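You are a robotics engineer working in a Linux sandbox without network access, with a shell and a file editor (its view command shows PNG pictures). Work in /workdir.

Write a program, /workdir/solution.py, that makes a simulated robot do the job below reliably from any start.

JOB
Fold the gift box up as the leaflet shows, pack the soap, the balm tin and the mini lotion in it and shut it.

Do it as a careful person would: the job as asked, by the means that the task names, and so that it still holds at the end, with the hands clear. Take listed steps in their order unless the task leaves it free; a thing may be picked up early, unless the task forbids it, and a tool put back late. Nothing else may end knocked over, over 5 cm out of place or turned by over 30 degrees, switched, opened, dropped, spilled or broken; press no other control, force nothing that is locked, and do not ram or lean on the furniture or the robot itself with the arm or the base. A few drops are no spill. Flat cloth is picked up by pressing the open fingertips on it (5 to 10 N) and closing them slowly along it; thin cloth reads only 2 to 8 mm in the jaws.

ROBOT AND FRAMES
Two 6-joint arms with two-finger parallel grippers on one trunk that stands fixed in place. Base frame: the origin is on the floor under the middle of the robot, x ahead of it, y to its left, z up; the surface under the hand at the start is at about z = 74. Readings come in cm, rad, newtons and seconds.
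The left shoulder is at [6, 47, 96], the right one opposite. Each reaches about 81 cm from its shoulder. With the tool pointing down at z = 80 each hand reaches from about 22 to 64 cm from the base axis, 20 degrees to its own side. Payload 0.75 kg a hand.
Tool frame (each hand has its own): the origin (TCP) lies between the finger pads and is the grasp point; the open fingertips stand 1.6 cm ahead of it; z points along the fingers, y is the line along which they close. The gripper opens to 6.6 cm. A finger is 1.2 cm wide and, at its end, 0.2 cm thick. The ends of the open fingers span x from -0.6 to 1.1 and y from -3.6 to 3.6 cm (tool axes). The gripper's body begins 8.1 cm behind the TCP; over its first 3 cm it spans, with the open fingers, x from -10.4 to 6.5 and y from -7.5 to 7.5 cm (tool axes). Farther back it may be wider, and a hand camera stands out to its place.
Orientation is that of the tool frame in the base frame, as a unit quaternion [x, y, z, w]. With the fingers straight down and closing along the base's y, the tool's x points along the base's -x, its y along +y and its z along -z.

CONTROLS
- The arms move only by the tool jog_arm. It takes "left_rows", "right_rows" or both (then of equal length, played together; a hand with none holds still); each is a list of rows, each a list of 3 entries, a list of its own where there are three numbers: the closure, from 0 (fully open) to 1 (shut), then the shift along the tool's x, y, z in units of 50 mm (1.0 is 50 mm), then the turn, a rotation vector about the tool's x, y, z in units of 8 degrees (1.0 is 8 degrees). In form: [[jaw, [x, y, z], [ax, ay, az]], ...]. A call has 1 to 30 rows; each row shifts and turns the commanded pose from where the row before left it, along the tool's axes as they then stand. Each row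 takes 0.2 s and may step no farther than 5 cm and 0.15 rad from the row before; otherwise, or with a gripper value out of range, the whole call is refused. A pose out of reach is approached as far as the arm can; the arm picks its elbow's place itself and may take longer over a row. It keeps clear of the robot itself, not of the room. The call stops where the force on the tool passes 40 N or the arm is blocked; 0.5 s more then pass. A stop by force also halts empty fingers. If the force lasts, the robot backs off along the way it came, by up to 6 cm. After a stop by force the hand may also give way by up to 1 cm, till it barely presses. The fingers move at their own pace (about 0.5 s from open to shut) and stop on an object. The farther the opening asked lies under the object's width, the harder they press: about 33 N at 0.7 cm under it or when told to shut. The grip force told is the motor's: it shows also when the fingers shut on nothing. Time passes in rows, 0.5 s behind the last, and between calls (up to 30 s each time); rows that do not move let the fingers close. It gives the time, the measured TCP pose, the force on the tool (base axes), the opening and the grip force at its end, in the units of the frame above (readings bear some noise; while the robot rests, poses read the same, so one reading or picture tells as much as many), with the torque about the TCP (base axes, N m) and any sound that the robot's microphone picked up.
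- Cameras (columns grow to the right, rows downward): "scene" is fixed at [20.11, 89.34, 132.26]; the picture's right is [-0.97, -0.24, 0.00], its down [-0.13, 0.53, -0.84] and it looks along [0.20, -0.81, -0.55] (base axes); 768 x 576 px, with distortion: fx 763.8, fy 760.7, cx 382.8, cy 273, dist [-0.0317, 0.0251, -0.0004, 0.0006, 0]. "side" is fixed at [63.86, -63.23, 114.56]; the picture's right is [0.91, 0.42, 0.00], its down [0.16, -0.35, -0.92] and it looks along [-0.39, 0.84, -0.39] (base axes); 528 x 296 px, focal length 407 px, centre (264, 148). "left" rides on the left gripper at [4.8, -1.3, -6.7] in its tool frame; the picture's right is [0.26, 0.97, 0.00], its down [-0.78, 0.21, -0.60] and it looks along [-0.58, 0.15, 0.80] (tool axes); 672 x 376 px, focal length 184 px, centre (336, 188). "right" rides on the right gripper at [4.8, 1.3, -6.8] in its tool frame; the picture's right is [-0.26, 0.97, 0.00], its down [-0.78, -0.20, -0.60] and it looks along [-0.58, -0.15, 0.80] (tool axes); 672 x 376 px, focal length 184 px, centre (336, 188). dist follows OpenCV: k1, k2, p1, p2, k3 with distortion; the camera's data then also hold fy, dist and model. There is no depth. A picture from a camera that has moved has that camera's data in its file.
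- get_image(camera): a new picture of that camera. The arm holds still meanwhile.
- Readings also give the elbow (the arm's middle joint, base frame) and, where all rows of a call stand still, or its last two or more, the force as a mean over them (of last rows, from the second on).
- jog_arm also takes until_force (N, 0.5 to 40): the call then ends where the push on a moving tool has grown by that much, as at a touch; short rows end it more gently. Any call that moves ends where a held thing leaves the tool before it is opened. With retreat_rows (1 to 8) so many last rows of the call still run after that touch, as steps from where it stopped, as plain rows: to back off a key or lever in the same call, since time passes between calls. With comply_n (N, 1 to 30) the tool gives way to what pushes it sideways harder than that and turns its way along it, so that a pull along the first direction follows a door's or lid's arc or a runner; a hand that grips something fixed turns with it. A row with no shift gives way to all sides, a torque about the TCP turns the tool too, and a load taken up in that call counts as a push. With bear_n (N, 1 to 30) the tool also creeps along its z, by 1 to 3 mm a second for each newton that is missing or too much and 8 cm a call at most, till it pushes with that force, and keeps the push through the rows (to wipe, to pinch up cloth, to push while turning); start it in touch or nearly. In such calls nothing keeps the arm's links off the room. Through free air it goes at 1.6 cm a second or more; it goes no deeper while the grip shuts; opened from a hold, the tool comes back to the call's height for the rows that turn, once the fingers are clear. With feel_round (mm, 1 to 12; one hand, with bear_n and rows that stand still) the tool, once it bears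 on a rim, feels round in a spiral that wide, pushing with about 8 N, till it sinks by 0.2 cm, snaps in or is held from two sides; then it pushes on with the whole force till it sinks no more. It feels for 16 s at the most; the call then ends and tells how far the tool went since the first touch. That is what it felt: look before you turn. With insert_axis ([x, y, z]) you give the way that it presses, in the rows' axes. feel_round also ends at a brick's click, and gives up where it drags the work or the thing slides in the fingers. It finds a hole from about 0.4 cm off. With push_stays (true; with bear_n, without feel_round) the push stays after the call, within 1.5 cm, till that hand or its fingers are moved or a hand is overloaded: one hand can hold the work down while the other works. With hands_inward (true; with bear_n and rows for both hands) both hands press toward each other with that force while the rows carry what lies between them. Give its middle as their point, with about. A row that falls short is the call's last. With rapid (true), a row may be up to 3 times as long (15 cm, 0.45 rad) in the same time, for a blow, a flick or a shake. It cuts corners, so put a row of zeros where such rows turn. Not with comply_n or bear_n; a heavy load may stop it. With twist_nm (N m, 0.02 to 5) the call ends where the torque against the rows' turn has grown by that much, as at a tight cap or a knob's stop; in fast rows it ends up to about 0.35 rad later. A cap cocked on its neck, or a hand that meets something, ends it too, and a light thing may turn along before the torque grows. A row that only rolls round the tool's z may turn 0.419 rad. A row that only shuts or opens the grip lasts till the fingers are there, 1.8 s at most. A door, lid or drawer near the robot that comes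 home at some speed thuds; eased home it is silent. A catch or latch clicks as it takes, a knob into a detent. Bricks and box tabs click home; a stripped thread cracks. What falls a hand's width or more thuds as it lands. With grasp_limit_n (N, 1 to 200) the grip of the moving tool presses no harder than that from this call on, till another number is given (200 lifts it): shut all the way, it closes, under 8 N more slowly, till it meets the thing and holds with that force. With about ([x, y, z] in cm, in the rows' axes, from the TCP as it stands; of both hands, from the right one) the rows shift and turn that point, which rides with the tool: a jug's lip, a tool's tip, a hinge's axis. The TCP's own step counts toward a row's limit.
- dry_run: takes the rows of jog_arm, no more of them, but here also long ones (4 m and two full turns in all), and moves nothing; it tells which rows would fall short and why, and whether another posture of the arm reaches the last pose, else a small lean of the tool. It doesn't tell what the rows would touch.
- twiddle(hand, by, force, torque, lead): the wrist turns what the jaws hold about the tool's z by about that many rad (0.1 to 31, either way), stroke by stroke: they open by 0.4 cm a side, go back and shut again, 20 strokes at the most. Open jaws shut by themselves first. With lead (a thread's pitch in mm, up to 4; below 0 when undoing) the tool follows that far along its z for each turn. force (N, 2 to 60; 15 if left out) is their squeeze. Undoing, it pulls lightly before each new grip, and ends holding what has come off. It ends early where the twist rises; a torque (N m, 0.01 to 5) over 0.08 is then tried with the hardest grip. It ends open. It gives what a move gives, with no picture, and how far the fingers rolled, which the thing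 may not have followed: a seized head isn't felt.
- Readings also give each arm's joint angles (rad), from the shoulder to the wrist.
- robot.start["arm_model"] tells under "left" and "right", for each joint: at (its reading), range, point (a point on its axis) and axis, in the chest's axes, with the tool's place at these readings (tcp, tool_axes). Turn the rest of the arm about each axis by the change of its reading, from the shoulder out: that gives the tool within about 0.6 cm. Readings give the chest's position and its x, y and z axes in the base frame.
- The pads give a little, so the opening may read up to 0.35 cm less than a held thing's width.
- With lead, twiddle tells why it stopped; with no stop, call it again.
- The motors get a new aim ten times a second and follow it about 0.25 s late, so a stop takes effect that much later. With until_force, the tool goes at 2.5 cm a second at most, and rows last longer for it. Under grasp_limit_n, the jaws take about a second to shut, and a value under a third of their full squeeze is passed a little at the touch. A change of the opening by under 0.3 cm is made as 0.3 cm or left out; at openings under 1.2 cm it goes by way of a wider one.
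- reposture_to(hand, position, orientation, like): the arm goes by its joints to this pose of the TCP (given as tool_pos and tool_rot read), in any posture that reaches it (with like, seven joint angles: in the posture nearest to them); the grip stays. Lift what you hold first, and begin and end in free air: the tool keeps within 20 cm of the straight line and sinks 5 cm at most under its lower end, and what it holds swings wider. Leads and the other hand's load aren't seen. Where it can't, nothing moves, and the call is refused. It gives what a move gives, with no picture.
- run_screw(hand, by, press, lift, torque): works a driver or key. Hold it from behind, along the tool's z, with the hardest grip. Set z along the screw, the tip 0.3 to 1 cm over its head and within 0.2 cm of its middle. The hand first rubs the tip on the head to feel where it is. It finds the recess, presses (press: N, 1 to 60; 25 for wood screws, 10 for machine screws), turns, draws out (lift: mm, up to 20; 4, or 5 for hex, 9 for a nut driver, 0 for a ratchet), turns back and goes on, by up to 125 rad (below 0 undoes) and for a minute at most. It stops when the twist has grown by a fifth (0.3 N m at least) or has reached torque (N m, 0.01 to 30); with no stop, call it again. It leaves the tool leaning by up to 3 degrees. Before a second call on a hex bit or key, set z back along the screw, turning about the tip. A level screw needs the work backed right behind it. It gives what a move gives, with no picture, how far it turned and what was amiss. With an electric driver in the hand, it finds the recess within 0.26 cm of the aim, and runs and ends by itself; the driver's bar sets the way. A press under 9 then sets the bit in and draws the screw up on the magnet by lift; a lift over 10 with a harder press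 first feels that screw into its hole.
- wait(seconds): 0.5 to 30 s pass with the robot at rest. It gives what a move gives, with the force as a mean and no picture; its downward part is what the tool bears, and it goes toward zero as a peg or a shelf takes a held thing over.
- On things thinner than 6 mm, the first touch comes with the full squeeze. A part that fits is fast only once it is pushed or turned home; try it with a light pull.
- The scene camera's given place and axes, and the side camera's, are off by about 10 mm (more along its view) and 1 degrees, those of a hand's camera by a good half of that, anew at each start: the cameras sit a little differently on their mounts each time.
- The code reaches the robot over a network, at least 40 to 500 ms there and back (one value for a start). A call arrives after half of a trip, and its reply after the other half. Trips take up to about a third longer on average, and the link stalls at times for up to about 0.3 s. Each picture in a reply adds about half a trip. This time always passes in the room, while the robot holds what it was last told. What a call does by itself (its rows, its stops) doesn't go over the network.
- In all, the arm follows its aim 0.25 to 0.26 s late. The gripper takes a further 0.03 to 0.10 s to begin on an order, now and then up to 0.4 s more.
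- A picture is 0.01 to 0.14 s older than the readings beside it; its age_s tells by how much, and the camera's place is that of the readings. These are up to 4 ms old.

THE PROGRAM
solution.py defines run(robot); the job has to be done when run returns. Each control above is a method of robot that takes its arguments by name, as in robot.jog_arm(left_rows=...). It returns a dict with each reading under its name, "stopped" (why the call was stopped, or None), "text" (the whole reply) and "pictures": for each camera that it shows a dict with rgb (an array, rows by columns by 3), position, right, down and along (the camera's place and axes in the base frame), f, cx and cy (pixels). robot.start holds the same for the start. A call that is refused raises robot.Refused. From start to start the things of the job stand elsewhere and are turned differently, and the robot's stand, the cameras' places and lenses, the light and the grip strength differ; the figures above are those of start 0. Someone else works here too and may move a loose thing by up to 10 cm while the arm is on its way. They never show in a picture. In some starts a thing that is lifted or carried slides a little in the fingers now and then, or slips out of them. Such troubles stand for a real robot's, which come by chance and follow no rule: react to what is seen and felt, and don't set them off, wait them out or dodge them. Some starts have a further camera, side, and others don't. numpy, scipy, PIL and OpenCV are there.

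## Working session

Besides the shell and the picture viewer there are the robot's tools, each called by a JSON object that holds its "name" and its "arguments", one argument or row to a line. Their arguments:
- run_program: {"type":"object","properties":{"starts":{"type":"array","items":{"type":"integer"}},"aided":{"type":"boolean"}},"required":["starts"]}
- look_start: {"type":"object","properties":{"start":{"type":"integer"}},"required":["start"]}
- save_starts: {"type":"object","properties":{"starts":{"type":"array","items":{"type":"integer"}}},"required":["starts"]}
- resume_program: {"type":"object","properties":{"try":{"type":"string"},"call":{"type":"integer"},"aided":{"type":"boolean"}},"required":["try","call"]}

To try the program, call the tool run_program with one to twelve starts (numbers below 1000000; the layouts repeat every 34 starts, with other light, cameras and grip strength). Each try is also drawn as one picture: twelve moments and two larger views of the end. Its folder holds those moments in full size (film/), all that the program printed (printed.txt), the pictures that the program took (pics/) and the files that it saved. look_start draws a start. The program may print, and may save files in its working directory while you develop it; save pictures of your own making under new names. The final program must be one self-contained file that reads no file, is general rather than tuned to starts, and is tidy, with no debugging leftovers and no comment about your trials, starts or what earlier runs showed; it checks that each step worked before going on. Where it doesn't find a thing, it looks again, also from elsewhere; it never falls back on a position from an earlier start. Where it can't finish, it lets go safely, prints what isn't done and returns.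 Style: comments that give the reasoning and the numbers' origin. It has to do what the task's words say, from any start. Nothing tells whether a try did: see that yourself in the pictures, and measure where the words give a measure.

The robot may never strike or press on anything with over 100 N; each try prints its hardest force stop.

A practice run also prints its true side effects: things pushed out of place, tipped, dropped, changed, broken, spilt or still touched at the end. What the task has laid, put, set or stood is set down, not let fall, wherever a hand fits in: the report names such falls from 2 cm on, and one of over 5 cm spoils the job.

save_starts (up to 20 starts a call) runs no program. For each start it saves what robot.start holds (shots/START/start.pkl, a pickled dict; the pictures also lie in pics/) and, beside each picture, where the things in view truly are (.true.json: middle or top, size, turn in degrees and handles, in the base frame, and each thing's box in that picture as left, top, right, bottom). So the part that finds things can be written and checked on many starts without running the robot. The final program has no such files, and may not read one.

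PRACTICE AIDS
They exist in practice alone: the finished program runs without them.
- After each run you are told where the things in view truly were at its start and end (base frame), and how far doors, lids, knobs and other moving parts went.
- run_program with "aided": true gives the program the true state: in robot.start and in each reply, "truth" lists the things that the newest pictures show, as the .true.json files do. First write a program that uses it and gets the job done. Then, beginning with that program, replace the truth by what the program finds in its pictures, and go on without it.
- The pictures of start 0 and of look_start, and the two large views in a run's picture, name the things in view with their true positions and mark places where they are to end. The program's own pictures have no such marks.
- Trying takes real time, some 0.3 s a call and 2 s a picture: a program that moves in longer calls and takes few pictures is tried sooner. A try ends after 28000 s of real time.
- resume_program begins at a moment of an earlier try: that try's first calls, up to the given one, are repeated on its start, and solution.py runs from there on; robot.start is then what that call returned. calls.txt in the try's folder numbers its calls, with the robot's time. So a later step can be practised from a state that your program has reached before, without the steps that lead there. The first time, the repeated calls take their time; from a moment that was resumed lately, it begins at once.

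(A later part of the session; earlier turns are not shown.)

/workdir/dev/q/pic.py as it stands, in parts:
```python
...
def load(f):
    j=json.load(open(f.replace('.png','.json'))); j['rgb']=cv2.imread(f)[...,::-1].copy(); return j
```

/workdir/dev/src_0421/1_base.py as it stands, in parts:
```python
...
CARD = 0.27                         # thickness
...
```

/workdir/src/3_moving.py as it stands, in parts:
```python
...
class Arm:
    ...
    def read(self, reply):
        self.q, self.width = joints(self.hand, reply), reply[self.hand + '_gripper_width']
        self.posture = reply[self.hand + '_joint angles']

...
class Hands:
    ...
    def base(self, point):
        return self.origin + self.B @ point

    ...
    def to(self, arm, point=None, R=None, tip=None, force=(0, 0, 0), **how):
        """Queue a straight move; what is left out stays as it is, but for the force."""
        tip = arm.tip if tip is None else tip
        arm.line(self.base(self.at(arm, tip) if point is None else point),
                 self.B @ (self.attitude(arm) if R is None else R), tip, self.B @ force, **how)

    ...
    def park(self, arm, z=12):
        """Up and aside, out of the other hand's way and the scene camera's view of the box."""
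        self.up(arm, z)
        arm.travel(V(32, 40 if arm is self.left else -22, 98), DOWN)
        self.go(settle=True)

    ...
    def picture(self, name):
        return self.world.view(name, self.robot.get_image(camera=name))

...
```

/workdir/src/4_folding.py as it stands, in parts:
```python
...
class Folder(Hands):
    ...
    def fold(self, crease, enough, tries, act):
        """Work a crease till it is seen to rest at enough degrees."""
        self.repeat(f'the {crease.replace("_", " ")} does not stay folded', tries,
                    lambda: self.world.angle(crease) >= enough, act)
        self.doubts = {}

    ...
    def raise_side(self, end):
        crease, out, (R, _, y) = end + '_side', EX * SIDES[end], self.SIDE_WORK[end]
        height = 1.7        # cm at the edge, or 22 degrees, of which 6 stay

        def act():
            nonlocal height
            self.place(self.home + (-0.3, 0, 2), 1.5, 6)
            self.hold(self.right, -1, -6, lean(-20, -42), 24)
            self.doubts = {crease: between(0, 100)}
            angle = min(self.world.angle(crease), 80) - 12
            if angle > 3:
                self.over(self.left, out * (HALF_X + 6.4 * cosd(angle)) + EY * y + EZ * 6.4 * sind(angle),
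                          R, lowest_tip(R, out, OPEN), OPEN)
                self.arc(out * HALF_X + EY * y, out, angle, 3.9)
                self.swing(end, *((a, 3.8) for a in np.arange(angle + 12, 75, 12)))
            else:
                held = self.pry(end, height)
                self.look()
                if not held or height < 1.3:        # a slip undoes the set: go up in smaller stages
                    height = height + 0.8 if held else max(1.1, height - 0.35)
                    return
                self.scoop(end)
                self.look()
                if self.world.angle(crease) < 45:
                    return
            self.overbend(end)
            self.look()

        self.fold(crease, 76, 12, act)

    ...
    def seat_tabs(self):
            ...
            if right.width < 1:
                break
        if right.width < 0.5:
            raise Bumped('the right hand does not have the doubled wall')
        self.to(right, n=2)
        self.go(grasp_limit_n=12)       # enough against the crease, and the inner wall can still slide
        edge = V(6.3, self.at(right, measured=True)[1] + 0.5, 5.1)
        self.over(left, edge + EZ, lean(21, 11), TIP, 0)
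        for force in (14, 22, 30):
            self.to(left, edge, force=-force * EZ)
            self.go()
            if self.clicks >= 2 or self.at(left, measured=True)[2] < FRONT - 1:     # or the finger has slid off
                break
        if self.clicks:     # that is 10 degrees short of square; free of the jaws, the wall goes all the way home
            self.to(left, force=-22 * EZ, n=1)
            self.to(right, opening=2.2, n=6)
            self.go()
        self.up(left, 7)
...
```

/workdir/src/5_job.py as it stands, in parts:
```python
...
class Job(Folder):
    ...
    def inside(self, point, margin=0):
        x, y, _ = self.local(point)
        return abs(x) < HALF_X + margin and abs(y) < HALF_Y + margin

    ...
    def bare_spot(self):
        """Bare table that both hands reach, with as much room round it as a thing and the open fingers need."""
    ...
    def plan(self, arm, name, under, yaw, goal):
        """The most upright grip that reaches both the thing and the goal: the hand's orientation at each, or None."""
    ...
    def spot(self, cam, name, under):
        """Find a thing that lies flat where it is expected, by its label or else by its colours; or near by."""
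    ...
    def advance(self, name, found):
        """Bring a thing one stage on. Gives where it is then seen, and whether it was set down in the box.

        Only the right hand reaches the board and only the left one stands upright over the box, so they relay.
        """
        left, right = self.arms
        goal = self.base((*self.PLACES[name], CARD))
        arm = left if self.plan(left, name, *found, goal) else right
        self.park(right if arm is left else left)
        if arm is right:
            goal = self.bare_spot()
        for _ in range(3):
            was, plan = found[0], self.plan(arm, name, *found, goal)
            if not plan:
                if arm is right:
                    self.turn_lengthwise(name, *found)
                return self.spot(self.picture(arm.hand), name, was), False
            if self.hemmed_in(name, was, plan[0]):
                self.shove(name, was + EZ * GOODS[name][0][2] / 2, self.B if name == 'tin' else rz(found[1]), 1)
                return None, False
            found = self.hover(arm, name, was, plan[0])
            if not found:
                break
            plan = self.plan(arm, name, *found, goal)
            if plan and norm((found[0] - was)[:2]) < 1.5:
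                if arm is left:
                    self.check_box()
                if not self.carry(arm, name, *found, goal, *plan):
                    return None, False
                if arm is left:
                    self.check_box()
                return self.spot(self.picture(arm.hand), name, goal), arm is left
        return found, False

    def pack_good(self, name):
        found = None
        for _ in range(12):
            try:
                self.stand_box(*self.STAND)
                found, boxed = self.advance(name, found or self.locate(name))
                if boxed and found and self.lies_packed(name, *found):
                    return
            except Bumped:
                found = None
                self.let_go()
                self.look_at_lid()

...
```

```bash
cd /workdir; W=200 dev/ls runs/103_start250 "pack soap" "pack tin"
```

```text
-- #246 t=593 pack soap
-- #246 t=593 try: the box does not stay in place
#247 slide<act2 r -3.4,-7.1,2.8 e 1.1,-0.2,0.8 F -3,-6,4 w0.84 g33 | 0.9,-0.7,-1.0 bw=37 f=59 iw=92 wt=89  
#248 act2<stand_box r -7.2,-6.7,8.8 e 0.3,0.0,-0.2 F 0,0,-2 w2.65 | 0.8,-0.7,-1.0 bw=37 f=59 iw=92 wt=87  
#251 LOOK LSLSLS at 39.7,16.8,13.9 wt=88 iw=92 bw=36 f=57 nw=85  | 0.1,-0.0,0.1 bw=37 f=59 iw=92 wt=87
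#253 sweep<read_labels r -7.0,-23.8,21.0 e 0.6,-0.2,-0.0 F 3,4,-0 | 0.1,-0.0,0.1 bw=37 f=59 iw=92 wt=87  
#254 FIND soap right span 26 z 74.8 51.7,-15.2,74.8 yaw 118 | 52.0,-15.4,75.9 yaw -61.0 T0
#257 sweep<bare_spot r -6.4,-17.7,21.2 e -0.2,0.1,0.2 F -5,-4,-1 | 0.1,-0.0,0.1 bw=37? f=59 iw=92 wt=87  
#259 sweep<bare_spot r -6.0,-17.7,20.9 e 0.2,0.1,-0.1 F 5,4,1 | 0.1,-0.0,0.1 bw=37? f=59 iw=92 wt=87  
#263 FIND soap right span 1.2 z 74.8 50.6,-16.2,74.8 yaw 117 | 49.6,-17.1,75.9 yaw -64.0 T0
#265 over<lower r 2.9,-34.6,3.0 e 0.2,0.1,1.5 F -2,-0,18 | 0.1,-0.0,0.1 bw=37 f=59 iw=92 wt=87  
#266 let_go<grasp l -2.1,24.5,23.8 e 0.1,-0.1,-0.0 F -2,1,0 | 0.1,-0.0,0.1 bw=37 f=59 iw=92 wt=87  
#267 let_go<grasp l -2.1,24.5,23.9 e 0.1,-0.1,0.0 F -2,1,-1 | 0.1,-0.0,0.1 bw=37 f=59 iw=92 wt=87  
#269 let_go<grasp r 3.0,-34.5,3.0 e 0.2,0.1,0.0 F -1,-0,12 | 0.1,-0.0,0.1 bw=37 f=59 iw=92 wt=87  
#270 let_go<grasp r 2.7,-34.7,10.4 e -0.1,-0.1,-1.6 F 1,0,-2 | 0.1,-0.0,0.1 bw=37 f=59 iw=92 wt=87  
#275 shove<carry r 2.9,-36.4,9.8 e -0.1,-0.2,-0.2 F -0,-0,-3 w0.00 | 0.1,-0.0,0.1 bw=37 f=59 iw=92? wt=87  
#278 LOOK LSLSLS at 39.7,16.8,14.0 wt=88 iw=92 bw=37 f=57 nw=85  | 0.1,-0.0,-0.0 bw=37 f=59 iw=92? wt=87
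#280 views<search l -2.5,-21.1,20.5 e -0.2,-0.1,0.6 F -2,6,-2 | 0.1,-0.0,-0.0 bw=37 f=59? iw=92 wt=87  
#283 views<search r -3.6,-34.3,21.9 e -0.1,-0.2,-0.3 F -4,-1,-2 | 0.1,-0.0,-0.0 bw=37 f=59 iw=92? wt=87  
#285 views<search r -10.1,-37.1,19.4 e 0.1,-0.1,0.5 F 3,2,-1 | 0.1,-0.0,-0.0 bw=37 f=59 iw=92? wt=87?  
#288 FIND tin left span 15 z 74.8 44.4,-19.9,74.8 yaw -8 | 44.4,-19.7,75.8 yaw -77.0 T0
#288 FIND lotion left span 15 z 74.8 35.9,-22.2,74.8 yaw 107 | 35.8,-22.2,75.9 yaw 18.0 T0
#288 BODY soap n4 sc 0.79 48.5,-14.8,76.5 T6 | 48.7,-14.9,75.9 T0
#291 sweep<bare_spot r -6.4,-17.5,21.7 e -0.1,0.3,0.6 F -1,-0,0 | 0.1,-0.0,-0.0 bw=37? f=59 iw=92 wt=87  
#293 sweep<bare_spot r -6.4,-17.9,20.8 e -0.2,-0.1,-0.2 F 5,5,1 | 0.1,-0.0,-0.0 bw=37? f=59 iw=92 wt=87  
#297 FIND soap right span 1.2 z 75.4 48.7,-15.0,75.4 yaw 117 | 48.7,-14.9,75.9 yaw -63.0 T0
#300 grasp<carry r 1.0,-33.0,2.1 e -0.0,0.1,-0.0 F 1,0,6 w4.70 | 0.1,-0.0,-0.0 bw=37 f=59 iw=92 wt=87  
#301 lift_to<carry r -8.4,-13.8,5.4 e -0.1,-0.1,-0.3 F -5,-4,0 w4.70 | 0.1,-0.0,-0.0 bw=37? f=59 iw=92 wt=87  
#304 set_down<carry r -8.3,-13.6,1.3 e -0.0,0.1,0.5 F -4,-3,9 w4.70 | 0.1,-0.0,-0.0 bw=37? f=59 iw=92 wt=87  
#305 set_down<carry r -8.4,-13.8,9.8 e -0.1,-0.1,-0.2 F 0,-0,-3 w5.61 | 0.1,-0.0,-0.0 bw=37? f=59 iw=92 wt=87  
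#306 FIND soap right span 1.2 z 74.0 34.7,1.6,74.0 yaw 138 | 34.7,1.5,75.1 yaw -41.0 T0
#311 FIND soap left span 1.2 z 74.0 34.7,1.4,74.0 yaw 138 | 34.7,1.5,75.1 yaw -41.0 T0
#316 grasp<carry l -8.7,-13.5,0.6 e -0.0,0.1,-0.1 F 0,1,4 w4.70 | -0.0,0.1,-0.0 bw=37 f=59? iw=92 wt=87  
#317 lift_to<carry l -3.0,-1.2,6.8 e 0.2,-0.0,-0.1 F 1,-2,-2 w0.00 | -0.0,0.1,-0.0 bw=37 f=59? iw=92 wt=87 stopped in row 14 (left hand): the held thing left the tool; the commanded pose is now the me
#318 let_go<pack_good r -16.7,-35.7,24.0 e 0.1,-0.1,0.1 F 2,1,-0 | -0.0,0.1,-0.0 bw=37 f=59? iw=92 wt=87  
#319 let_go<pack_good r -16.7,-35.7,24.0 e 0.1,-0.1,0.1 F 1,1,-0 | -0.0,0.1,-0.0 bw=37 f=59? iw=92 wt=87  
#321 let_go<pack_good l -2.8,-1.4,7.0 e 0.2,-0.1,0.2 F -1,-0,-2 w1.49 g0 | -0.0,0.1,-0.0 bw=37 f=59? iw=92 wt=87  
#322 let_go<pack_good l -2.7,-1.3,20.6 e 0.3,-0.1,0.6 F 0,-0,-2 w2.56 | -0.0,0.1,-0.0 bw=37 f=59? iw=92 wt=87  
#326 LOOK LSLSLS at 39.7,16.9,13.9 wt=88 iw=92 bw=36 f=57 nw=85  | 0.1,-0.1,0.1 bw=37 f=59 iw=92? wt=87
#328 views<search l -3.9,0.6,22.8 e 0.1,0.3,-0.1 F -2,4,-1 | 0.1,-0.1,0.1 bw=37 f=59 iw=92 wt=87  
#330 views<search l -8.7,8.2,20.1 e 0.0,-0.2,0.3 F 2,-3,1 | 0.1,-0.1,0.1 bw=37 f=59 iw=92 wt=87  
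#333 views<search r -11.9,-11.5,18.3 e -0.3,-0.0,-0.5 F -3,-4,-0 | 0.1,-0.1,0.1 bw=37? f=59 iw=92 wt=87  
#336 BODY soap n4 sc 0.81 37.6,14.5,75.5 T0 | 37.4,14.6,75.4 T0
#340 FIND soap left span 1.2 z 74.4 none | 37.4,14.6,75.4 yaw 13.0 T0
#340 BODY soap n1 sc 0.97 37.6,14.6,75.5 T0 | 37.4,14.6,75.4 T0
#345 grasp<carry l -2.5,-1.4,1.1 e 0.1,0.1,-0.0 F 0,1,7 w4.72 | -0.1,0.2,0.1 bw=37 f=59? iw=92 wt=87  
#346 lift_to<carry l -3.1,-0.9,7.1 e 0.2,0.2,-0.2 F 3,-4,-2 w4.72 | -0.1,0.2,0.1 bw=37 f=59? iw=92 wt=87  
#349 set_down<carry l -3.4,-1.1,1.1 e -0.1,0.0,0.1 F -0,2,10 w4.72 | -0.1,0.2,0.1 bw=37 f=59? iw=92 wt=87  
#350 set_down<carry l -3.5,-1.1,9.8 e -0.2,0.1,-0.2 F -0,0,-2 w5.63 | -0.1,0.2,0.1 bw=37 f=59? iw=92 wt=87  
#353 FIND soap left span 1.2 z 74.3 36.5,14.9,74.3 yaw 16 | 36.6,14.9,75.4 yaw 15.0 T0
-- #353 t=774 pack tin
```

```bash
cd /workdir; for f in $(grep -l 'held thing left' runs/*/log.txt); do echo "$f: $(grep 'held thing left' $f | sed -E 's/ e .*stopped in / /; s/; the comm.*//; s/: the held.*//' | tr '\n' ';')"; done | tail -40; tail -n +315 runs/103_start250/calls.txt | head -8 | cut -c1-250
```

```text
runs/021_start33/log.txt: #120 pinch l 9.3,-3.1,2.7 row 6 (left hand);
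runs/045_start33/log.txt: #103 overbend<act2 l 11.5,0.7,8.5 row 13 (left hand);
runs/045_start8/log.txt: #74 overbend<act2 l 11.7,0.3,8.7 row 13 (left hand);
runs/064_start108/log.txt: #366 lift_to<carry r 3.0,-25.5,5.0 row 5 (right hand);
runs/067_start127/log.txt: #346 lift_to<carry r -8.6,-12.8,4.7 row 7 (right hand);
runs/071_start138/log.txt: #303 lift_to<carry l -6.2,-9.3,6.7 row 8 (left hand);
runs/071_start145/log.txt: #215 roll_strip<act2 r -2.5,-5.6,1.3 row 24 (right hand);
runs/071_start146/log.txt: #343 lift_to<carry l -7.7,-8.3,6.7 row 7 (left hand);
runs/074_start146/log.txt: #359 _lt<carry l -10.4,-12.2,6.4 row 7 (left hand);
runs/081_start203/log.txt: #334 lift_to<carry r 3.8,-25.5,4.7 row 10 (right hand);
runs/088_start200/log.txt: #283 lift_to<carry l -4.8,-9.3,6.9 row 7 (left hand);
runs/091_start217/log.txt: #336 lift_to<carry l -6.4,-12.5,6.6 row 5 (left hand);
runs/091_start219/log.txt: #155 swing<act2 l -9.1,-6.9,7.4 row 11 (left hand);#335 lift_to<carry l -1.1,-8.7,6.8 row 10 (left hand);
runs/098_start227/log.txt: #218 swing<act2 l -9.7,-6.5,7.2 row 12 (left hand);
runs/100_start228/log.txt: #337 lift_to<carry r -7.3,-22.8,5.0 row 5 (right hand);
runs/103_start246/log.txt: #336 lift_to<carry r 7.1,-28.3,4.2 row 6 (right hand);
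runs/103_start250/log.txt: #317 lift_to<carry l -3.0,-1.2,6.8 row 14 (left hand);
315 709.5 s jog_arm
316 711.0 s jog_arm
317 714.6 s jog_arm
318 715.9 s jog_arm
319 717.3 s jog_arm
320 718.1 s reposture_to
321 719.5 s jog_arm
322 722.2 s jog_arm
```

```bash
cd /workdir; cat > dev/x_out.py <<'E'
_carry0 = Job.carry
def _carry(s, arm, name, under, yaw, goal, pick, put):
    if arm is s.left and s.inside(under) and not getattr(s, 'was_out', 0):
        s.was_out = 1
        goal = s.RELAY.copy()
        _carry0(s, arm, name, under, yaw, goal, pick, pick)
        return False
    return _carry0(s, arm, name, under, yaw, goal, pick, put)
Job.carry = _carry
E
dev/mk runs/103_start250/w246.pkl stop=shut dev/x_out.py; python3 - <<'E'
import pickle
S=pickle.load(open('/workdir/runs/103_start250/w246.pkl','rb')); print(S['D']['step'],S['D'].get('skip'),S['D']['calls'])
E
```

```text
8 None 246
```

{"name": "resume_program", "arguments": {
  "try": "runs/103_start250",
  "call": 246,
  "aided": true
}}

```text
start 250: the program ran to its end; ended at 924 s after 198 calls; force stops 0; side effects: none; picture: runs/104_start250/film.png
truly, at the start (base frame, cm): gift box middle [33.9, 14.7, 74.1], turned -8.0 degrees; soap middle [51.9, -15.5, 75.9], turned -61.0 degrees; gift box inside top [33.9, 14.9, 74.3], turned -8.0 degrees; balm tin middle [44.2, -19.8, 75.8], turned -77.0 degrees; mini lotion middle [35.7, -22.3, 75.9], turned 18.0 degrees; gift box front wall middle [32.7, 5.4, 74.1], turned to -0.0 degrees (shut 90.0, open 0.0); gift box wall top middle [32.3, 2.7, 74.1], turned to -0.0 degrees (shut 90.0, open 0.0); gift box inner wall middle [32.0, 0.1, 74.1], turned to 0.0 degrees (shut 90.0, open 0.0); gift box right side middle [44.9, 13.3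, 74.1], turned to 0.0 degrees (shut 90.0, open 0.0); gift box right front ear middle [43.6, 3.8, 74.1], turned to -0.0 degrees (shut 90.0, open 0.0); gift box left side middle [22.9, 16.1, 74.1], turned to 0.0 degrees (shut 90.0, open 0.0); gift box left front ear middle [21.7, 6.7, 74.1], turned to -0.0 degrees (shut 90.0, open 0.0); gift box back wall middle [35.1, 23.9, 74.1], turned to -0.0 degrees (shut 90.0, open 0.0); parts board middle [43.8, -18.9, 74.4], turned -67.0 degrees; gift box right back ear middle [46.1, 22.4, 74.1], turned to 0.0 degrees (shut 90.0, open 0.0); gift box left back ear middle [24.2, 25.3, 74.1], turned to 0.0 degrees (shut 90.0, open 0.0)
truly, at the end (base frame, cm): gift box middle [39.8, 17.1, 74.1], turned 13.0 degrees; soap middle [36.7, 14.8, 75.4], turned 12.0 degrees; gift box inside top [39.8, 17.3, 74.3], turned 13.0 degrees; balm tin middle [44.4, 17.0, 75.3], turned 20.0 degrees; mini lotion middle [39.3, 21.2, 75.4], turned 102.0 degrees; gift box wall top middle [41.2, 10.7, 79.0], turned to 86.2 degrees (shut 90.0, open 0.0); gift box right back ear middle [44.2, 25.0, 76.6], turned to 86.3 degrees (shut 90.0, open 0.0); gift box left back ear middle [32.5, 22.4, 76.6], turned to 85.9 degrees (shut 90.0, open 0.0); gift box inner wall middle [41.2, 11.1, 76.6], turned to 92.9 degrees (shut 90.0, open 0.0); gift box back wall middle [37.9, 25.7, 75.6], turned to 37.7 degrees (shut 90.0, open 0.0); gift box right side middle [48.3, 19.0, 76.6], turned to 89.1 degrees (shut 90.0, open 0.0); gift box front wall middle [41.3, 10.4, 76.6], turned to 89.4 degrees (shut 90.0, open 0.0); gift box left side middle [31.3, 15.2, 76.6], turned to 89.1 degrees (shut 90.0, open 0.0); gift box lid middle [36.4, 32.6, 81.0], turned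 to -0.6 degrees (shut 90.0, open 0.0); gift box right front ear middle [46.9, 11.9, 76.6], turned to 89.6 degrees (shut 90.0, open 0.0); gift box right lid wing middle [44.6, 33.5, 82.6], turned to 87.3 degrees (shut 90.0, open 0.0)
truly, parts that move: gift box front wall turns from 90 (shut) to 0 (open) degrees: -0 at the start, -1.7 to 90.4 on the way, 89.4 at the end; gift box wall top turns from 90 (shut) to 0 (open) degrees: -0 at the start, -0.2 to 96.9 on the way, 86.2 at the end; gift box inner wall turns from 90 (shut) to 0 (open) degrees: 0 at the start, 0 to 108.5 on the way, 92.9 at the end; gift box right side turns from 90 (shut) to 0 (open) degrees: 0 at the start, 0 to 142.1 on the way, 89.1 at the end; gift box right front ear turns from 90 (shut) to 0 (open) degrees: -0 at the start, -16.7 to 150.3 on the way, 89.6 at the end; gift box left side turns from 90 (shut) to 0 (open) degrees: 0 at the start, 0 to 141.2 on the way, 89.1 at the end; gift box left front ear turns from 90 (shut) to 0 (open) degrees: -0 at the start, -13.8 to 149.6 on the way, 89.6 at the end; gift box back wall turns from 90 (shut) to 0 (open) degrees: -0 at the start, -1.2 to 44.7 on the way, 37.7 at the end
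finished
```

```bash
cd /workdir; W=170 dev/ls runs/104_start250 "== " "pack tin" | grep -E 'grasp<|lift_to|set_down|BODY|BUMP'
```

```text
#269 grasp<carry r 1.1,-35.8,1.0 e -0.3,-0.3,-0.6 F -2,-1,3 w4.70 | 0.1,-0.0,0.0 bw=37 f=59 iw=93 wt=86  
#270 lift_to<carry r -8.7,-14.1,4.4 e -0.4,-0.0,-0.6 F -5,-4,0 w4.70 | 0.1,-0.0,0.0 bw=37? f=59 iw=93 wt=86  
#273 set_down<carry r -8.4,-14.3,0.3 e -0.1,-0.2,-0.4 F -2,-2,0 w4.70 | 0.1,-0.0,0.0 bw=37? f=59 iw=93 wt=86  
#274 set_down<carry r -8.3,-14.1,9.9 e -0.0,-0.0,-0.1 F 1,1,-2 w5.61 | 0.1,-0.0,0.0 bw=37? f=59 iw=93 wt=86  
#285 grasp<carry l -8.9,-13.9,0.5 e -0.0,0.2,-0.2 F 0,-0,5 w4.70 | -0.1,0.1,-0.1 bw=37 f=59? iw=93 wt=86  
#286 lift_to<carry l -3.0,-1.1,6.8 e 0.3,0.1,-0.1 F -1,2,0 w0.00 | -0.1,0.1,-0.1 bw=37 f=59? iw=93 wt=86 stopped in row 14 (left hand): the held thing left the tool; the 
#305 BODY soap n4 sc 0.86 37.5,14.1,75.5 T5 | 37.4,14.3,75.4 T0
#323 BODY soap n4 sc 0.77 37.3,16.1,75.7 T3 | 37.2,16.1,75.4 T0
#332 grasp<carry l -3.2,-0.2,1.1 e -0.1,0.2,-0.1 F -0,2,4 w4.70 | -0.1,0.1,0.5 bw=38 f=59? iw=93 wt=86  
#333 lift_to<carry l -8.4,-14.0,7.3 e -0.1,0.1,-0.1 F -2,6,-1 w4.70 | -0.1,0.1,0.5 bw=38 f=59? iw=93 wt=86  
#336 set_down<carry l -8.3,-14.2,1.0 e -0.1,-0.0,0.3 F -2,4,8 w4.70 | -0.1,0.1,0.5 bw=38 f=59? iw=93 wt=86  
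#337 set_down<carry l -8.1,-14.3,9.9 e 0.1,-0.1,-0.1 F 1,0,-2 w5.61 | -0.1,0.1,0.5 bw=38 f=59? iw=93 wt=86  
#349 BODY soap n5 sc 0.90 35.2,1.7,75.4 T6 | 35.1,1.6,75.1 T0
#353 BODY soap n1 sc 0.82 35.3,1.6,75.4 T0 | 35.1,1.6,75.1 T0
#358 grasp<carry l -7.7,-14.3,1.2 e 0.2,-0.1,0.2 F 1,-1,5 w4.72 | -0.1,0.1,0.5 bw=38 f=59? iw=93 wt=86  
#359 lift_to<carry l -3.3,-1.2,6.8 e -0.1,0.2,-0.4 F 2,-4,-3 w4.72 | -0.1,0.1,0.5 bw=38 f=59? iw=93 wt=86  
#362 set_down<carry l -3.2,-1.4,1.3 e 0.0,0.0,0.4 F -2,3,15 w4.72 | -0.1,0.1,0.5 bw=38 f=59? iw=93 wt=86  
#363 set_down<carry l -3.2,-1.4,9.9 e 0.0,0.1,-0.1 F -1,1,-2 w5.63 | -0.1,0.1,0.5 bw=38 f=59? iw=93 wt=86  
```

```bash
cd /workdir; python3 - <<'E'
p='src/5_job.py'; s=open(p).read()
def rep(a,b):
    global s
    assert s.count(a)==1,(a,s.count(a)); s=s.replace(a,b)
rep("""        Only the right hand reaches the board and only the left one stands upright over the box, so they relay.
        \"\"\"
        left, right = self.arms
        goal = self.base((*self.PLACES[name], CARD))
        arm = left if self.plan(left, name, *found, goal) else right
        self.park(right if arm is left else left)
        if arm is right:
            goal = self.bare_spot()
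""","""        Only the right hand reaches the board and only the left one stands upright over the box, so they relay.
        What has fallen into the box, or lies amiss there, is taken out and packed anew.
        \"\"\"
        left, right = self.arms
        goal = self.base((*self.PLACES[name], CARD))
        arm = left if self.plan(left, name, *found, goal) else right
        boxing = arm is left and not self.inside(found[0])
        if not boxing:
            self.park(left)
            goal = self.bare_spot()
        if arm is left:
            self.park(right)
""")
rep("""                return self.spot(self.picture(arm.hand), name, goal), arm is left
""","""                return self.spot(self.picture(arm.hand), name, goal), boxing
""")
rep("""        found = None
        for _ in range(12):
""","""        found = None
        for _ in range(14):
""")
open(p,'w').write(s)
E
W=175 dev/ls runs/103_start247 "== .*raise_sides" "== .*fold_ears" | grep -vE 'butt<|hold<' | cut -c1-170 | tail -42; W=175 dev/ls runs/103_start240 "== .*roll_front" "== .*raise_back"; grep -A14 "== .*roll_front" runs/103_start240/log.txt | grep -oE '^#[0-9]+|(iw|wt)=[0-9]+' | tr '\n' ' '
```

```text
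-- #125 t=204 try: the near side does not stay folded
-- #125 t=204 try: the blank does not slide into reach
#130 drag<act2 l -0.3,12.2,0.3 e -0.3,0.2,-0.0 F -2,1,13 w0.00 r -6.2,-14.7,0.1 e -0.2,-0.2,-0.2 F -7,-9,22 w0.00 | 0.0,0.1,-0.2  
#131 drag<act2 l -0.3,12.0,0.3 e -0.3,0.0,0.1 F -7,2,15 w0.00 r -5.0,-15.0,0.2 e 1.0,-0.5,-0.1 F 6,0,8 w0.00 | 0.5,0.1,3.0  
#132 drag<act2 l -0.1,12.2,10.1 e -0.1,0.2,0.1 F -1,-0,-2 w0.00 r -5.7,-13.6,10.1 e -0.0,0.5,0.1 F -1,0,-2 w0.00 | 0.4,0.3,2.0  
#134 LOOK SLSLSL at 41.5,21.9,6.2  | -0.0,-0.0,-0.2 fs=85
#142 pry<act2 l -10.2,-3.7,1.7 e 2.6,0.8,0.4 F -1,-0,-2 w4.38 r -0.6,-6.3,0.2 e 0.4,-0.3,-0.1 F 5,2,13 w0.00 | 1.0,-0.0,-2.2  
#143 pry<act2 l -13.4,-4.7,0.7 e 0.5,-0.2,0.3 F 1,-1,-3 r -0.6,-6.3,0.2 e 0.4,-0.3,-0.1 F 1,1,12 w0.00 | 1.0,-0.0,-2.2  
#145 LOOK SLSLSL at 42.4,21.9,4.8  | -0.0,-0.0,-0.8 fs=85
-- #145 t=243 try: the near side does not stay folded
#150 pry<act2 l -10.1,-3.5,1.7 e 2.8,1.0,0.6 F -0,-0,-2 w4.72 r -1.0,-6.5,0.2 e 0.9,-0.6,-0.1 F 3,-0,13 w0.00 | 1.0,-0.3,-2.8  
#151 pry<act2 l -13.6,-4.5,0.6 e 0.3,-0.0,0.3 F 1,-2,-3 r -1.0,-6.5,0.2 e 0.9,-0.5,-0.1 F 0,-1,14 w0.00 | 1.0,-0.3,-2.8  
#153 LOOK SLSLSL at 43.5,21.6,2.6  | -0.1,-0.0,-0.6 fs=84
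-- #153 t=253 try: the near side does not stay folded
-- #153 t=253 try: the blank does not slide into reach
#158 drag<act2 l -0.1,12.3,0.3 e -0.1,0.3,0.0 F -4,2,17 w0.00 r -6.2,-14.8,0.2 e -0.2,-0.3,-0.1 F -5,-8,22 w0.00 | -0.2,-0.1,-0.6  
#159 drag<act2 l 0.2,12.1,0.3 e 0.2,0.1,0.1 F 5,-1,3 w0.00 r -5.4,-14.9,0.2 e 0.6,-0.4,-0.0 F 6,2,10 w0.00 | 0.8,-0.2,0.0  
#160 drag<act2 l -0.1,11.9,10.0 e -0.1,-0.1,0.0 F 1,-0,-3 w0.00 r -5.8,-13.9,9.9 e -0.1,0.1,-0.1 F 0,0,-1 w0.00 | 0.7,-0.2,-1.0  
#162 LOOK SLSLSL at 41.7,21.4,3.9  | -0.0,-0.0,-0.9 fs=84
#170 pry<act2 l -12.3,-4.3,0.9 e 0.4,0.2,-0.2 F -9,-1,-3 w4.51 r -0.5,-6.0,0.2 e 0.5,0.0,-0.0 F 6,-0,15 w0.00 | 0.9,0.3,-1.9  
#171 pry<act2 l -12.2,-4.2,1.1 e 0.5,0.3,-0.2 F -8,-3,-4 w4.48 | 1.0,0.2,-1.9  
#172 pry<act2 l -13.3,-4.5,0.6 e 0.4,0.1,0.1 F 1,1,-3 r -0.3,-6.1,0.1 e 0.7,-0.1,-0.1 F -1,1,18 w0.00 | 1.1,0.2,-1.9  
#174 LOOK SLSLSL at 42.8,21.6,2.5  | -0.0,-0.0,-0.5 fs=84
-- #174 t=294 try: the near side does not stay folded
-- #174 t=294 try: the blank does not slide into reach
#179 drag<act2 l -0.3,12.3,0.3 e -0.3,0.3,-0.0 F -1,3,14 w0.00 r -6.4,-14.6,0.2 e -0.4,-0.1,-0.1 F -5,-7,19 w0.00 | -0.0,-0.0,-0.5  
#180 drag<act2 l -0.0,12.1,0.3 e -0.0,0.1,0.0 F 5,-0,4 w0.00 r -5.7,-15.0,0.2 e 0.3,-0.5,-0.0 F 6,4,11 w0.00 | 0.6,-0.2,0.0  
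#181 drag<act2 l -0.2,11.8,9.9 e -0.2,-0.2,-0.1 F -0,-0,-2 w0.00 r -5.7,-14.2,9.6 e -0.0,-0.2,-0.4 F 1,-1,-1 w0.00 | 0.5,-0.2,0.0  
#183 LOOK SLSLSL at 41.6,21.4,4.2  | -0.1,-0.0,-0.2 fs=84
#191 pry<act2 l -10.0,-3.8,2.1 e 2.7,0.8,0.3 F 1,0,-2 w4.79 r -0.9,-6.1,0.2 e 0.1,-0.1,-0.0 F 0,-9,25 w0.00 | 0.1,-0.0,-0.2  
#192 pry<act2 l -13.9,-4.7,0.8 e 0.0,-0.0,0.0 F 3,-1,-2 r -0.9,-6.2,0.3 e 0.1,-0.2,-0.0 F -1,-2,25 w0.00 | 0.1,-0.0,-0.2  
#194 LOOK SLSLSL at 41.8,21.4,4.4  | -0.1,-0.1,-0.4 fs=84
-- #194 t=332 try: the near side does not stay folded
#199 pry<act2 l -12.9,-4.6,1.5 e 0.1,0.1,-0.0 F -12,-0,-3 w4.90 r -1.0,-6.3,0.1 e 0.3,-0.2,-0.2 F 8,2,24 w0.00 | 0.1,-0.1,-0.4  
#200 pry<act2 l -13.5,-4.6,1.0 e 0.5,0.1,0.4 F 2,-1,-4 r -1.0,-6.2,0.2 e 0.3,-0.2,-0.1 F -1,-2,22 w0.00 | 0.2,-0.1,-0.4  
#202 LOOK SLSLSL at 42.1,21.4,4.4  | -0.1,-0.0,-0.4 ns=4
#207 scoop<act2 l -10.4,1.6,3.6 e -0.4,-0.4,0.2 F -4,0,-2 w5.28 | 0.2,-0.1,-1.4  
#209 LOOK Sl!SLSL at 42.4,21.3,3.6  | -0.1,-0.0,-0.6 ns=64
#210 overbend<act2 l -5.8,1.8,2.5 e -0.2,-0.2,-0.1 F -7,2,11 w5.28 | -0.1,-0.0,-0.6  
#212 overbend<act2 l -9.3,1.3,9.0 e -0.2,-0.2,0.0 F 0,-1,-3 w5.21 | 0.0,-0.1,-0.6  
#214 LOOK Sl!SLSL at 42.6,21.2,3.1 OFF nfe+7 | -0.1,-0.1,-0.1 ns=85
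== #214 t=384 fold_ears
== #155 t=340 roll_front
-- #155 t=340 try: the front wall does not lock
#158 hold<roll_strip l -0.6,4.5,-0.0 e -0.1,0.2,-0.3 F -4,8,23 w0.00 | 0.1,-0.2,-0.7 fw=34  
#162 roll_strip<act2 r -2.7,-5.1,1.6 e -0.2,-0.2,-0.3 F -3,2,2 w2.82 | 0.2,-0.3,-0.7 iw=62 wt=97  
#163 seat_tabs<act2 l -0.6,4.2,0.1 e -0.1,-0.1,-0.2 F -1,2,11 w0.00 r -2.6,-7.0,2.1 e -0.1,-0.4,-0.3 F 0,2,0 w0.85 g22 | 0.3,-0.5,0.3 iw=110 wt=70  
#164 seat_tabs<act2 r -2.6,-7.0,2.0 e -0.1,-0.5,-0.4 F 2,1,-1 w0.83 g23 | 0.3,-0.4,0.3 iw=110 wt=70  
#167 seat_tabs<act2 l 6.2,-6.5,5.1 e -0.1,0.0,0.0 F -1,1,17 w0.00 | 0.3,-0.2,-0.7 T1 iw=109 wt=71  
#168 seat_tabs<act2 l 6.3,-6.6,5.0 e 0.0,-0.0,-0.1 F 1,-2,25 w0.00 | 0.3,-0.2,-0.7 T1 iw=108 wt=72  
#169 seat_tabs<act2 l 6.2,-6.6,4.9 e -0.1,-0.1,-0.2 F -1,-1,31 w0.00 | 0.3,-0.2,-0.7 T1 iw=103  
#170 seat_tabs<act2 l 9.9,0.1,10.2 e 0.9,0.1,0.2 F 5,-4,-1 w0.00 | 0.3,-0.3,-0.7 T1 heard: click, click 
#171 seat_tabs<act2 r -5.6,-6.6,8.7 e -0.2,0.0,-0.3 F 1,1,-2 w2.65 | 0.3,-0.3,-0.7  
#174 LOOK LSLSLS at 38.8,12.8,12.6 OFF wt+8 iw-7 | -0.2,-0.1,-0.6 wt=80
== #174 t=379 raise_back
#158 #162 iw=62 wt=97 #163 iw=110 wt=70 #164 iw=110 wt=70 #167 iw=109 wt=71 #168 iw=108 wt=72 #169 iw=103 wt=78 #170 iw=100 wt=80 #171 iw=99 wt=80 #174 iw=99 wt=80 #177 iw=100 wt=80 
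```

```bash
cd /workdir; python3 - <<'E'
p='src/4_folding.py'; s=open(p).read()
def rep(a,b):
    global s
    assert s.count(a)==1,(a,s.count(a)); s=s.replace(a,b)
rep("""        for force in (14, 22, 30):
            self.to(left, edge""","""        for force in (14, 22, 30, 2):       # the tabs may slide in only as the load eases
            self.to(left, edge""")
rep("self.fold(crease, 76, 12, act)","self.fold(crease, 76, 16, act)")
open(p,'w').write(s)
E
for r in runs/09[0-9]_* runs/10[0-3]*; do grep -c 'try: the near side' $r/log.txt; done | sort -n | uniq -c | tr '\n' ';'; echo;  for r in runs/09[0-9]_* runs/10[0-3]*; do grep -c 'try: the far side' $r/log.txt; done | sort -n | uniq -c | tr '\n' ';'; echo; W=175 dev/ls runs/103_start248 "== .*roll_front" "== .*raise_back"; dev/mk
```

```text
      4 0;     35 1;      7 2;      1 3;      2 4;      1 6;
      4 0;     36 1;     10 2;
== #162 t=356 roll_front
-- #162 t=356 try: the front wall does not lock
#165 hold<roll_strip l -0.5,4.6,0.0 e -0.0,0.3,-0.2 F -3,7,20 w0.00 | 0.0,-0.1,0.4 fw=34  
#169 roll_strip<act2 r -2.7,-5.0,1.9 e -0.2,-0.1,0.0 F -4,0,4 w2.81 | 0.1,-0.3,0.4 iw=62 wt=97  
#170 seat_tabs<act2 l -0.5,4.1,0.1 e 0.0,-0.2,-0.2 F -0,2,10 w0.00 r -2.5,-7.0,2.2 e 0.0,-0.5,-0.2 F 1,3,-1 w0.84 g22 | 0.3,-0.4,1.4 iw=111 wt=69  
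#171 seat_tabs<act2 r -2.5,-6.9,2.3 e -0.0,-0.4,-0.1 F 1,0,-3 w0.84 g22 | 0.3,-0.4,1.4 iw=111 wt=69  
#174 seat_tabs<act2 l 6.0,-6.6,5.2 e -0.3,-0.1,0.1 F 1,-2,21 w0.00 | 0.3,-0.3,0.4 T1 iw=110 wt=70  
#175 seat_tabs<act2 l 6.0,-6.6,5.2 e -0.3,-0.1,0.1 F -4,4,26 w0.00 | 0.3,-0.4,0.4 T1 iw=110 wt=71  
#176 seat_tabs<act2 l 6.0,-6.5,5.1 e -0.3,-0.1,-0.0 F -3,2,31 w0.00 | 0.3,-0.4,0.4 T1 iw=104 wt=76  
#177 seat_tabs<act2 l 9.0,0.1,9.8 e -0.0,0.1,-0.2 F 5,-4,-1 w0.00 | 0.3,-0.3,0.4 iw=103  
#178 seat_tabs<act2 r -5.2,-6.9,8.9 e 0.2,-0.3,-0.1 F 0,0,-3 | 0.3,-0.4,0.4  
#181 LOOK LSLSLS at 38.7,12.7,13.8 iw=104 OFF wt+10 | -0.0,-0.2,0.2 wt=77
-- #181 t=395 try: the front wall does not lock
#184 pinch<act2 r -2.1,-6.4,2.6 e 0.4,0.2,0.2 F 0,-2,2 w0.84 g32 | -0.0,-0.0,0.2 iw=103  
#185 seat_tabs<act2 l -0.3,12.6,24.7 e -0.0,0.4,-0.3 F 1,-1,-2 r -2.1,-6.2,2.9 e 0.4,0.3,0.5 F 2,2,0 w0.84 g31 | -0.0,0.3,0.2 T1 iw=103  
#186 seat_tabs<act2 r -2.1,-6.3,2.7 e 0.4,0.3,0.3 F 1,2,1 w0.86 g15 | -0.0,0.2,0.2 T1 iw=103  
#189 seat_tabs<act2 l 6.4,-5.8,5.1 e 0.1,-0.0,0.0 F -1,1,16 w0.00 | -0.1,0.1,0.2 T1  
#190 seat_tabs<act2 l 6.4,-5.8,5.0 e 0.1,0.0,-0.1 F -3,3,24 w0.00 | -0.1,0.1,0.2 T1 heard: click, click 
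#191 seat_tabs<act2 l 6.4,-5.7,4.9 e 0.1,0.0,-0.2 F -2,4,23 w0.00 r -2.2,-6.5,2.5 e 0.3,0.1,0.1 F -1,-2,1 w2.21 | -0.1,0.1,0.2 iw=89 wt=90  
#192 seat_tabs<act2 l 9.4,0.1,9.9 e 0.4,0.1,-0.1 F 2,-3,-1 w0.00 | -0.0,0.1,0.2 iw=89 wt=91  
#193 seat_tabs<act2 r -5.6,-6.2,8.9 e -0.2,0.3,-0.1 F 0,-0,-2 w2.52 | -0.0,0.1,0.2 iw=89 wt=91  
#196 LOOK LSLSLS at 38.6,12.9,13.5  | 0.0,-0.2,0.5 iw=89 wt=91
== #196 t=422 raise_back
```

{"name": "run_program", "arguments": {
  "starts": [250,240],
  "aided": true
}}

```text
start 250: the program ran to its end; ended at 975 s after 459 calls; force stops 1, the hardest at 48 N; side effects: none; picture: runs/105_start250/film.png
truly, at the start (base frame, cm): gift box middle [33.9, 14.7, 74.1], turned -8.0 degrees; soap middle [51.9, -15.5, 75.9], turned -61.0 degrees; gift box inside top [33.9, 14.9, 74.3], turned -8.0 degrees; balm tin middle [44.2, -19.8, 75.8], turned -77.0 degrees; mini lotion middle [35.7, -22.3, 75.9], turned 18.0 degrees; gift box front wall middle [32.7, 5.4, 74.1], turned to -0.0 degrees (shut 90.0, open 0.0); gift box wall top middle [32.3, 2.7, 74.1], turned to -0.0 degrees (shut 90.0, open 0.0); gift box inner wall middle [32.0, 0.1, 74.1], turned to 0.0 degrees (shut 90.0, open 0.0); gift box right side middle [44.9, 13.3, 74.1], turned to 0.0 degrees (shut 90.0, open 0.0); gift box right front ear middle [43.6, 3.8, 74.1], turned to -0.0 degrees (shut 90.0, open 0.0); gift box left side middle [22.9, 16.1, 74.1], turned to 0.0 degrees (shut 90.0, open 0.0); gift box left front ear middle [21.7, 6.7, 74.1], turned to -0.0 degrees (shut 90.0, open 0.0); gift box back wall middle [35.1, 23.9, 74.1], turned to -0.0 degrees (shut 90.0, open 0.0); parts board middle [43.8, -18.9, 74.4], turned -67.0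 degrees; gift box right back ear middle [46.1, 22.4, 74.1], turned to 0.0 degrees (shut 90.0, open 0.0); gift box left back ear middle [24.2, 25.3, 74.1], turned to 0.0 degrees (shut 90.0, open 0.0)
truly, at the end (base frame, cm): gift box middle [39.9, 14.1, 74.1], turned 4.0 degrees; soap middle [37.2, 12.3, 75.4], turned 1.0 degrees; gift box inside top [39.9, 14.2, 74.3], turned 4.0 degrees; balm tin middle [44.5, 12.6, 75.3], turned 11.0 degrees; mini lotion middle [40.7, 16.7, 75.4], turned 93.0 degrees; gift box lid flap middle [39.5, 19.1, 91.7], turned to 24.7 degrees (shut 90.0, open 0.0); gift box lid middle [39.3, 22.1, 84.1], turned to 54.2 degrees (shut 90.0, open 0.0); gift box left lid wing middle [31.1, 19.7, 83.9], turned to 85.1 degrees (shut 90.0, open 0.0); gift box right lid wing middle [47.8, 21.0, 83.9], turned to 85.1 degrees (shut 90.0, open 0.0); gift box back wall middle [39.3, 22.5, 76.1], turned to 51.9 degrees (shut 90.0, open 0.0); gift box left back ear middle [33.4, 20.3, 76.6], turned to 86.7 degrees (shut 90.0, open 0.0); gift box right back ear middle [45.4, 21.2, 76.6], turned to 87.2 degrees (shut 90.0, open 0.0); parts board middle [43.8, -18.9, 74.4], turned -67.0 degrees; gift box left side middle [31.2, 13.4, 76.6], turned to 89.3 degrees (shut 90.0, open 0.0); gift box right side middle [48.6, 14.7, 76.6], turned to 89.3 degrees (shut 90.0, open 0.0); gift box wall top middle [40.4, 7.5, 78.9], turned to 92.0 degrees (shut 90.0, open 0.0)
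truly, parts that move: gift box front wall turns from 90 (shut) to 0 (open) degrees: -0 at the start, -1.3 to 90.6 on the way, 89.4 at the end; gift box wall top turns from 90 (shut) to 0 (open) degrees: -0 at the start, -0.3 to 97.1 on the way, 92 at the end; gift box inner wall turns from 90 (shut) to 0 (open) degrees: 0 at the start, 0 to 107.6 on the way, 87.2 at the end; gift box right side turns from 90 (shut) to 0 (open) degrees: 0 at the start, 0 to 141.1 on the way, 89.3 at the end; gift box right front ear turns from 90 (shut) to 0 (open) degrees: -0 at the start, -13.7 to 150 on the way, 89.6 at the end; gift box left side turns from 90 (shut) to 0 (open) degrees: 0 at the start, 0 to 142.6 on the way, 89.3 at the end; gift box left front ear turns from 90 (shut) to 0 (open) degrees: -0 at the start, -18.4 to 150.1 on the way, 89.6 at the end; gift box back wall turns from 90 (shut) to 0 (open) degrees: -0 at the start, -1.3 to 90.5 on the way, 51.9 at the end
stopped at shut the lid is not shut

start 240: the program ran to its end; ended at 892 s after 442 calls; force stops 0; side effects: none; picture: runs/105_start240/film.png
truly, at the start (base frame, cm): gift box middle [41.6, 24.6, 74.1], turned -5.0 degrees; soap middle [49.9, -2.8, 75.9], turned -28.0 degrees; gift box inside top [41.6, 24.7, 74.3], turned -5.0 degrees; balm tin middle [45.8, -10.7, 75.8], turned -44.0 degrees; mini lotion middle [40.0, -17.4, 75.9], turned 51.0 degrees; gift box left front ear middle [29.7, 16.2, 74.1], turned to -0.0 degrees (shut 90.0, open 0.0); gift box wall top middle [40.5, 12.6, 74.1], turned to -0.0 degrees (shut 90.0, open 0.0); gift box front wall middle [40.8, 15.3, 74.1], turned to -0.0 degrees (shut 90.0, open 0.0); gift box inner wall middle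 [40.2, 9.9, 74.1], turned to 0.0 degrees (shut 90.0, open 0.0); parts board middle [45.0, -10.1, 74.4], turned -34.0 degrees; gift box left side middle [30.6, 25.6, 74.1], turned to 0.0 degrees (shut 90.0, open 0.0); gift box right front ear middle [51.7, 14.1, 74.1], turned to -0.0 degrees (shut 90.0, open 0.0); gift box left back ear middle [31.5, 34.8, 74.1], turned to 0.0 degrees (shut 90.0, open 0.0); gift box right side middle [52.7, 23.5, 74.1], turned to 0.0 degrees (shut 90.0, open 0.0); gift box back wall middle [42.5, 33.9, 74.1], turned to -0.0 degrees (shut 90.0, open 0.0); gift box right back ear middle [53.5, 32.8, 74.1], turned to 0.0 degrees (shut 90.0, open 0.0)
truly, at the end (base frame, cm): gift box middle [39.2, 16.4, 74.1], turned 13.0 degrees; soap middle [36.3, 13.8, 75.4], turned 8.0 degrees; gift box inside top [39.2, 16.6, 74.3], turned 13.0 degrees; balm tin middle [44.1, 16.1, 75.3], turned 44.0 degrees; mini lotion middle [38.2, 19.8, 75.4], turned 103.0 degrees; gift box back wall middle [37.7, 23.3, 76.6], turned to 87.3 degrees (shut 90.0, open 0.0); gift box left back ear middle [31.9, 21.5, 76.6], turned to 89.4 degrees (shut 90.0, open 0.0); gift box right back ear middle [43.6, 24.2, 76.6], turned to 89.4 degrees (shut 90.0, open 0.0); parts board middle [45.0, -10.4, 74.4], turned -34.0 degrees; gift box lid middle [39.1, 17.1, 78.9], turned to 93.0 degrees (shut 90.0, open 0.0); gift box left lid wing middle [31.1, 15.0, 77.1], turned to 87.7 degrees (shut 90.0, open 0.0); gift box right lid wing middle [47.2, 18.7, 77.1], turned to 88.0 degrees (shut 90.0, open 0.0); gift box left side middle [30.8, 14.5, 76.6], turned to 89.3 degrees (shut 90.0, open 0.0); gift box right side middle [47.7, 18.4, 76.6], turned to 89.3 degrees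 (shut 90.0, open 0.0); gift box wall top middle [40.7, 10.0, 79.0], turned to 87.8 degrees (shut 90.0, open 0.0); gift box lid flap middle [40.5, 10.8, 76.9], turned to 86.6 degrees (shut 90.0, open 0.0)
truly, parts that move: gift box left front ear turns from 90 (shut) to 0 (open) degrees: -0 at the start, -12.3 to 150.5 on the way, 89.6 at the end; gift box wall top turns from 90 (shut) to 0 (open) degrees: -0 at the start, -0.2 to 97.3 on the way, 87.8 at the end; gift box front wall turns from 90 (shut) to 0 (open) degrees: -0 at the start, -1.3 to 90.6 on the way, 89.4 at the end; gift box inner wall turns from 90 (shut) to 0 (open) degrees: 0 at the start, 0 to 110.8 on the way, 91.3 at the end; gift box left side turns from 90 (shut) to 0 (open) degrees: 0 at the start, 0 to 140.4 on the way, 89.3 at the end; gift box right front ear turns from 90 (shut) to 0 (open) degrees: -0 at the start, -19.1 to 150.3 on the way, 89.6 at the end; gift box left back ear turns from 90 (shut) to 0 (open) degrees: 0 at the start, -12.3 to 149.8 on the way, 89.4 at the end; gift box right side turns from 90 (shut) to 0 (open) degrees: 0 at the start, 0 to 142.9 on the way, 89.3 at the end
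finished
```

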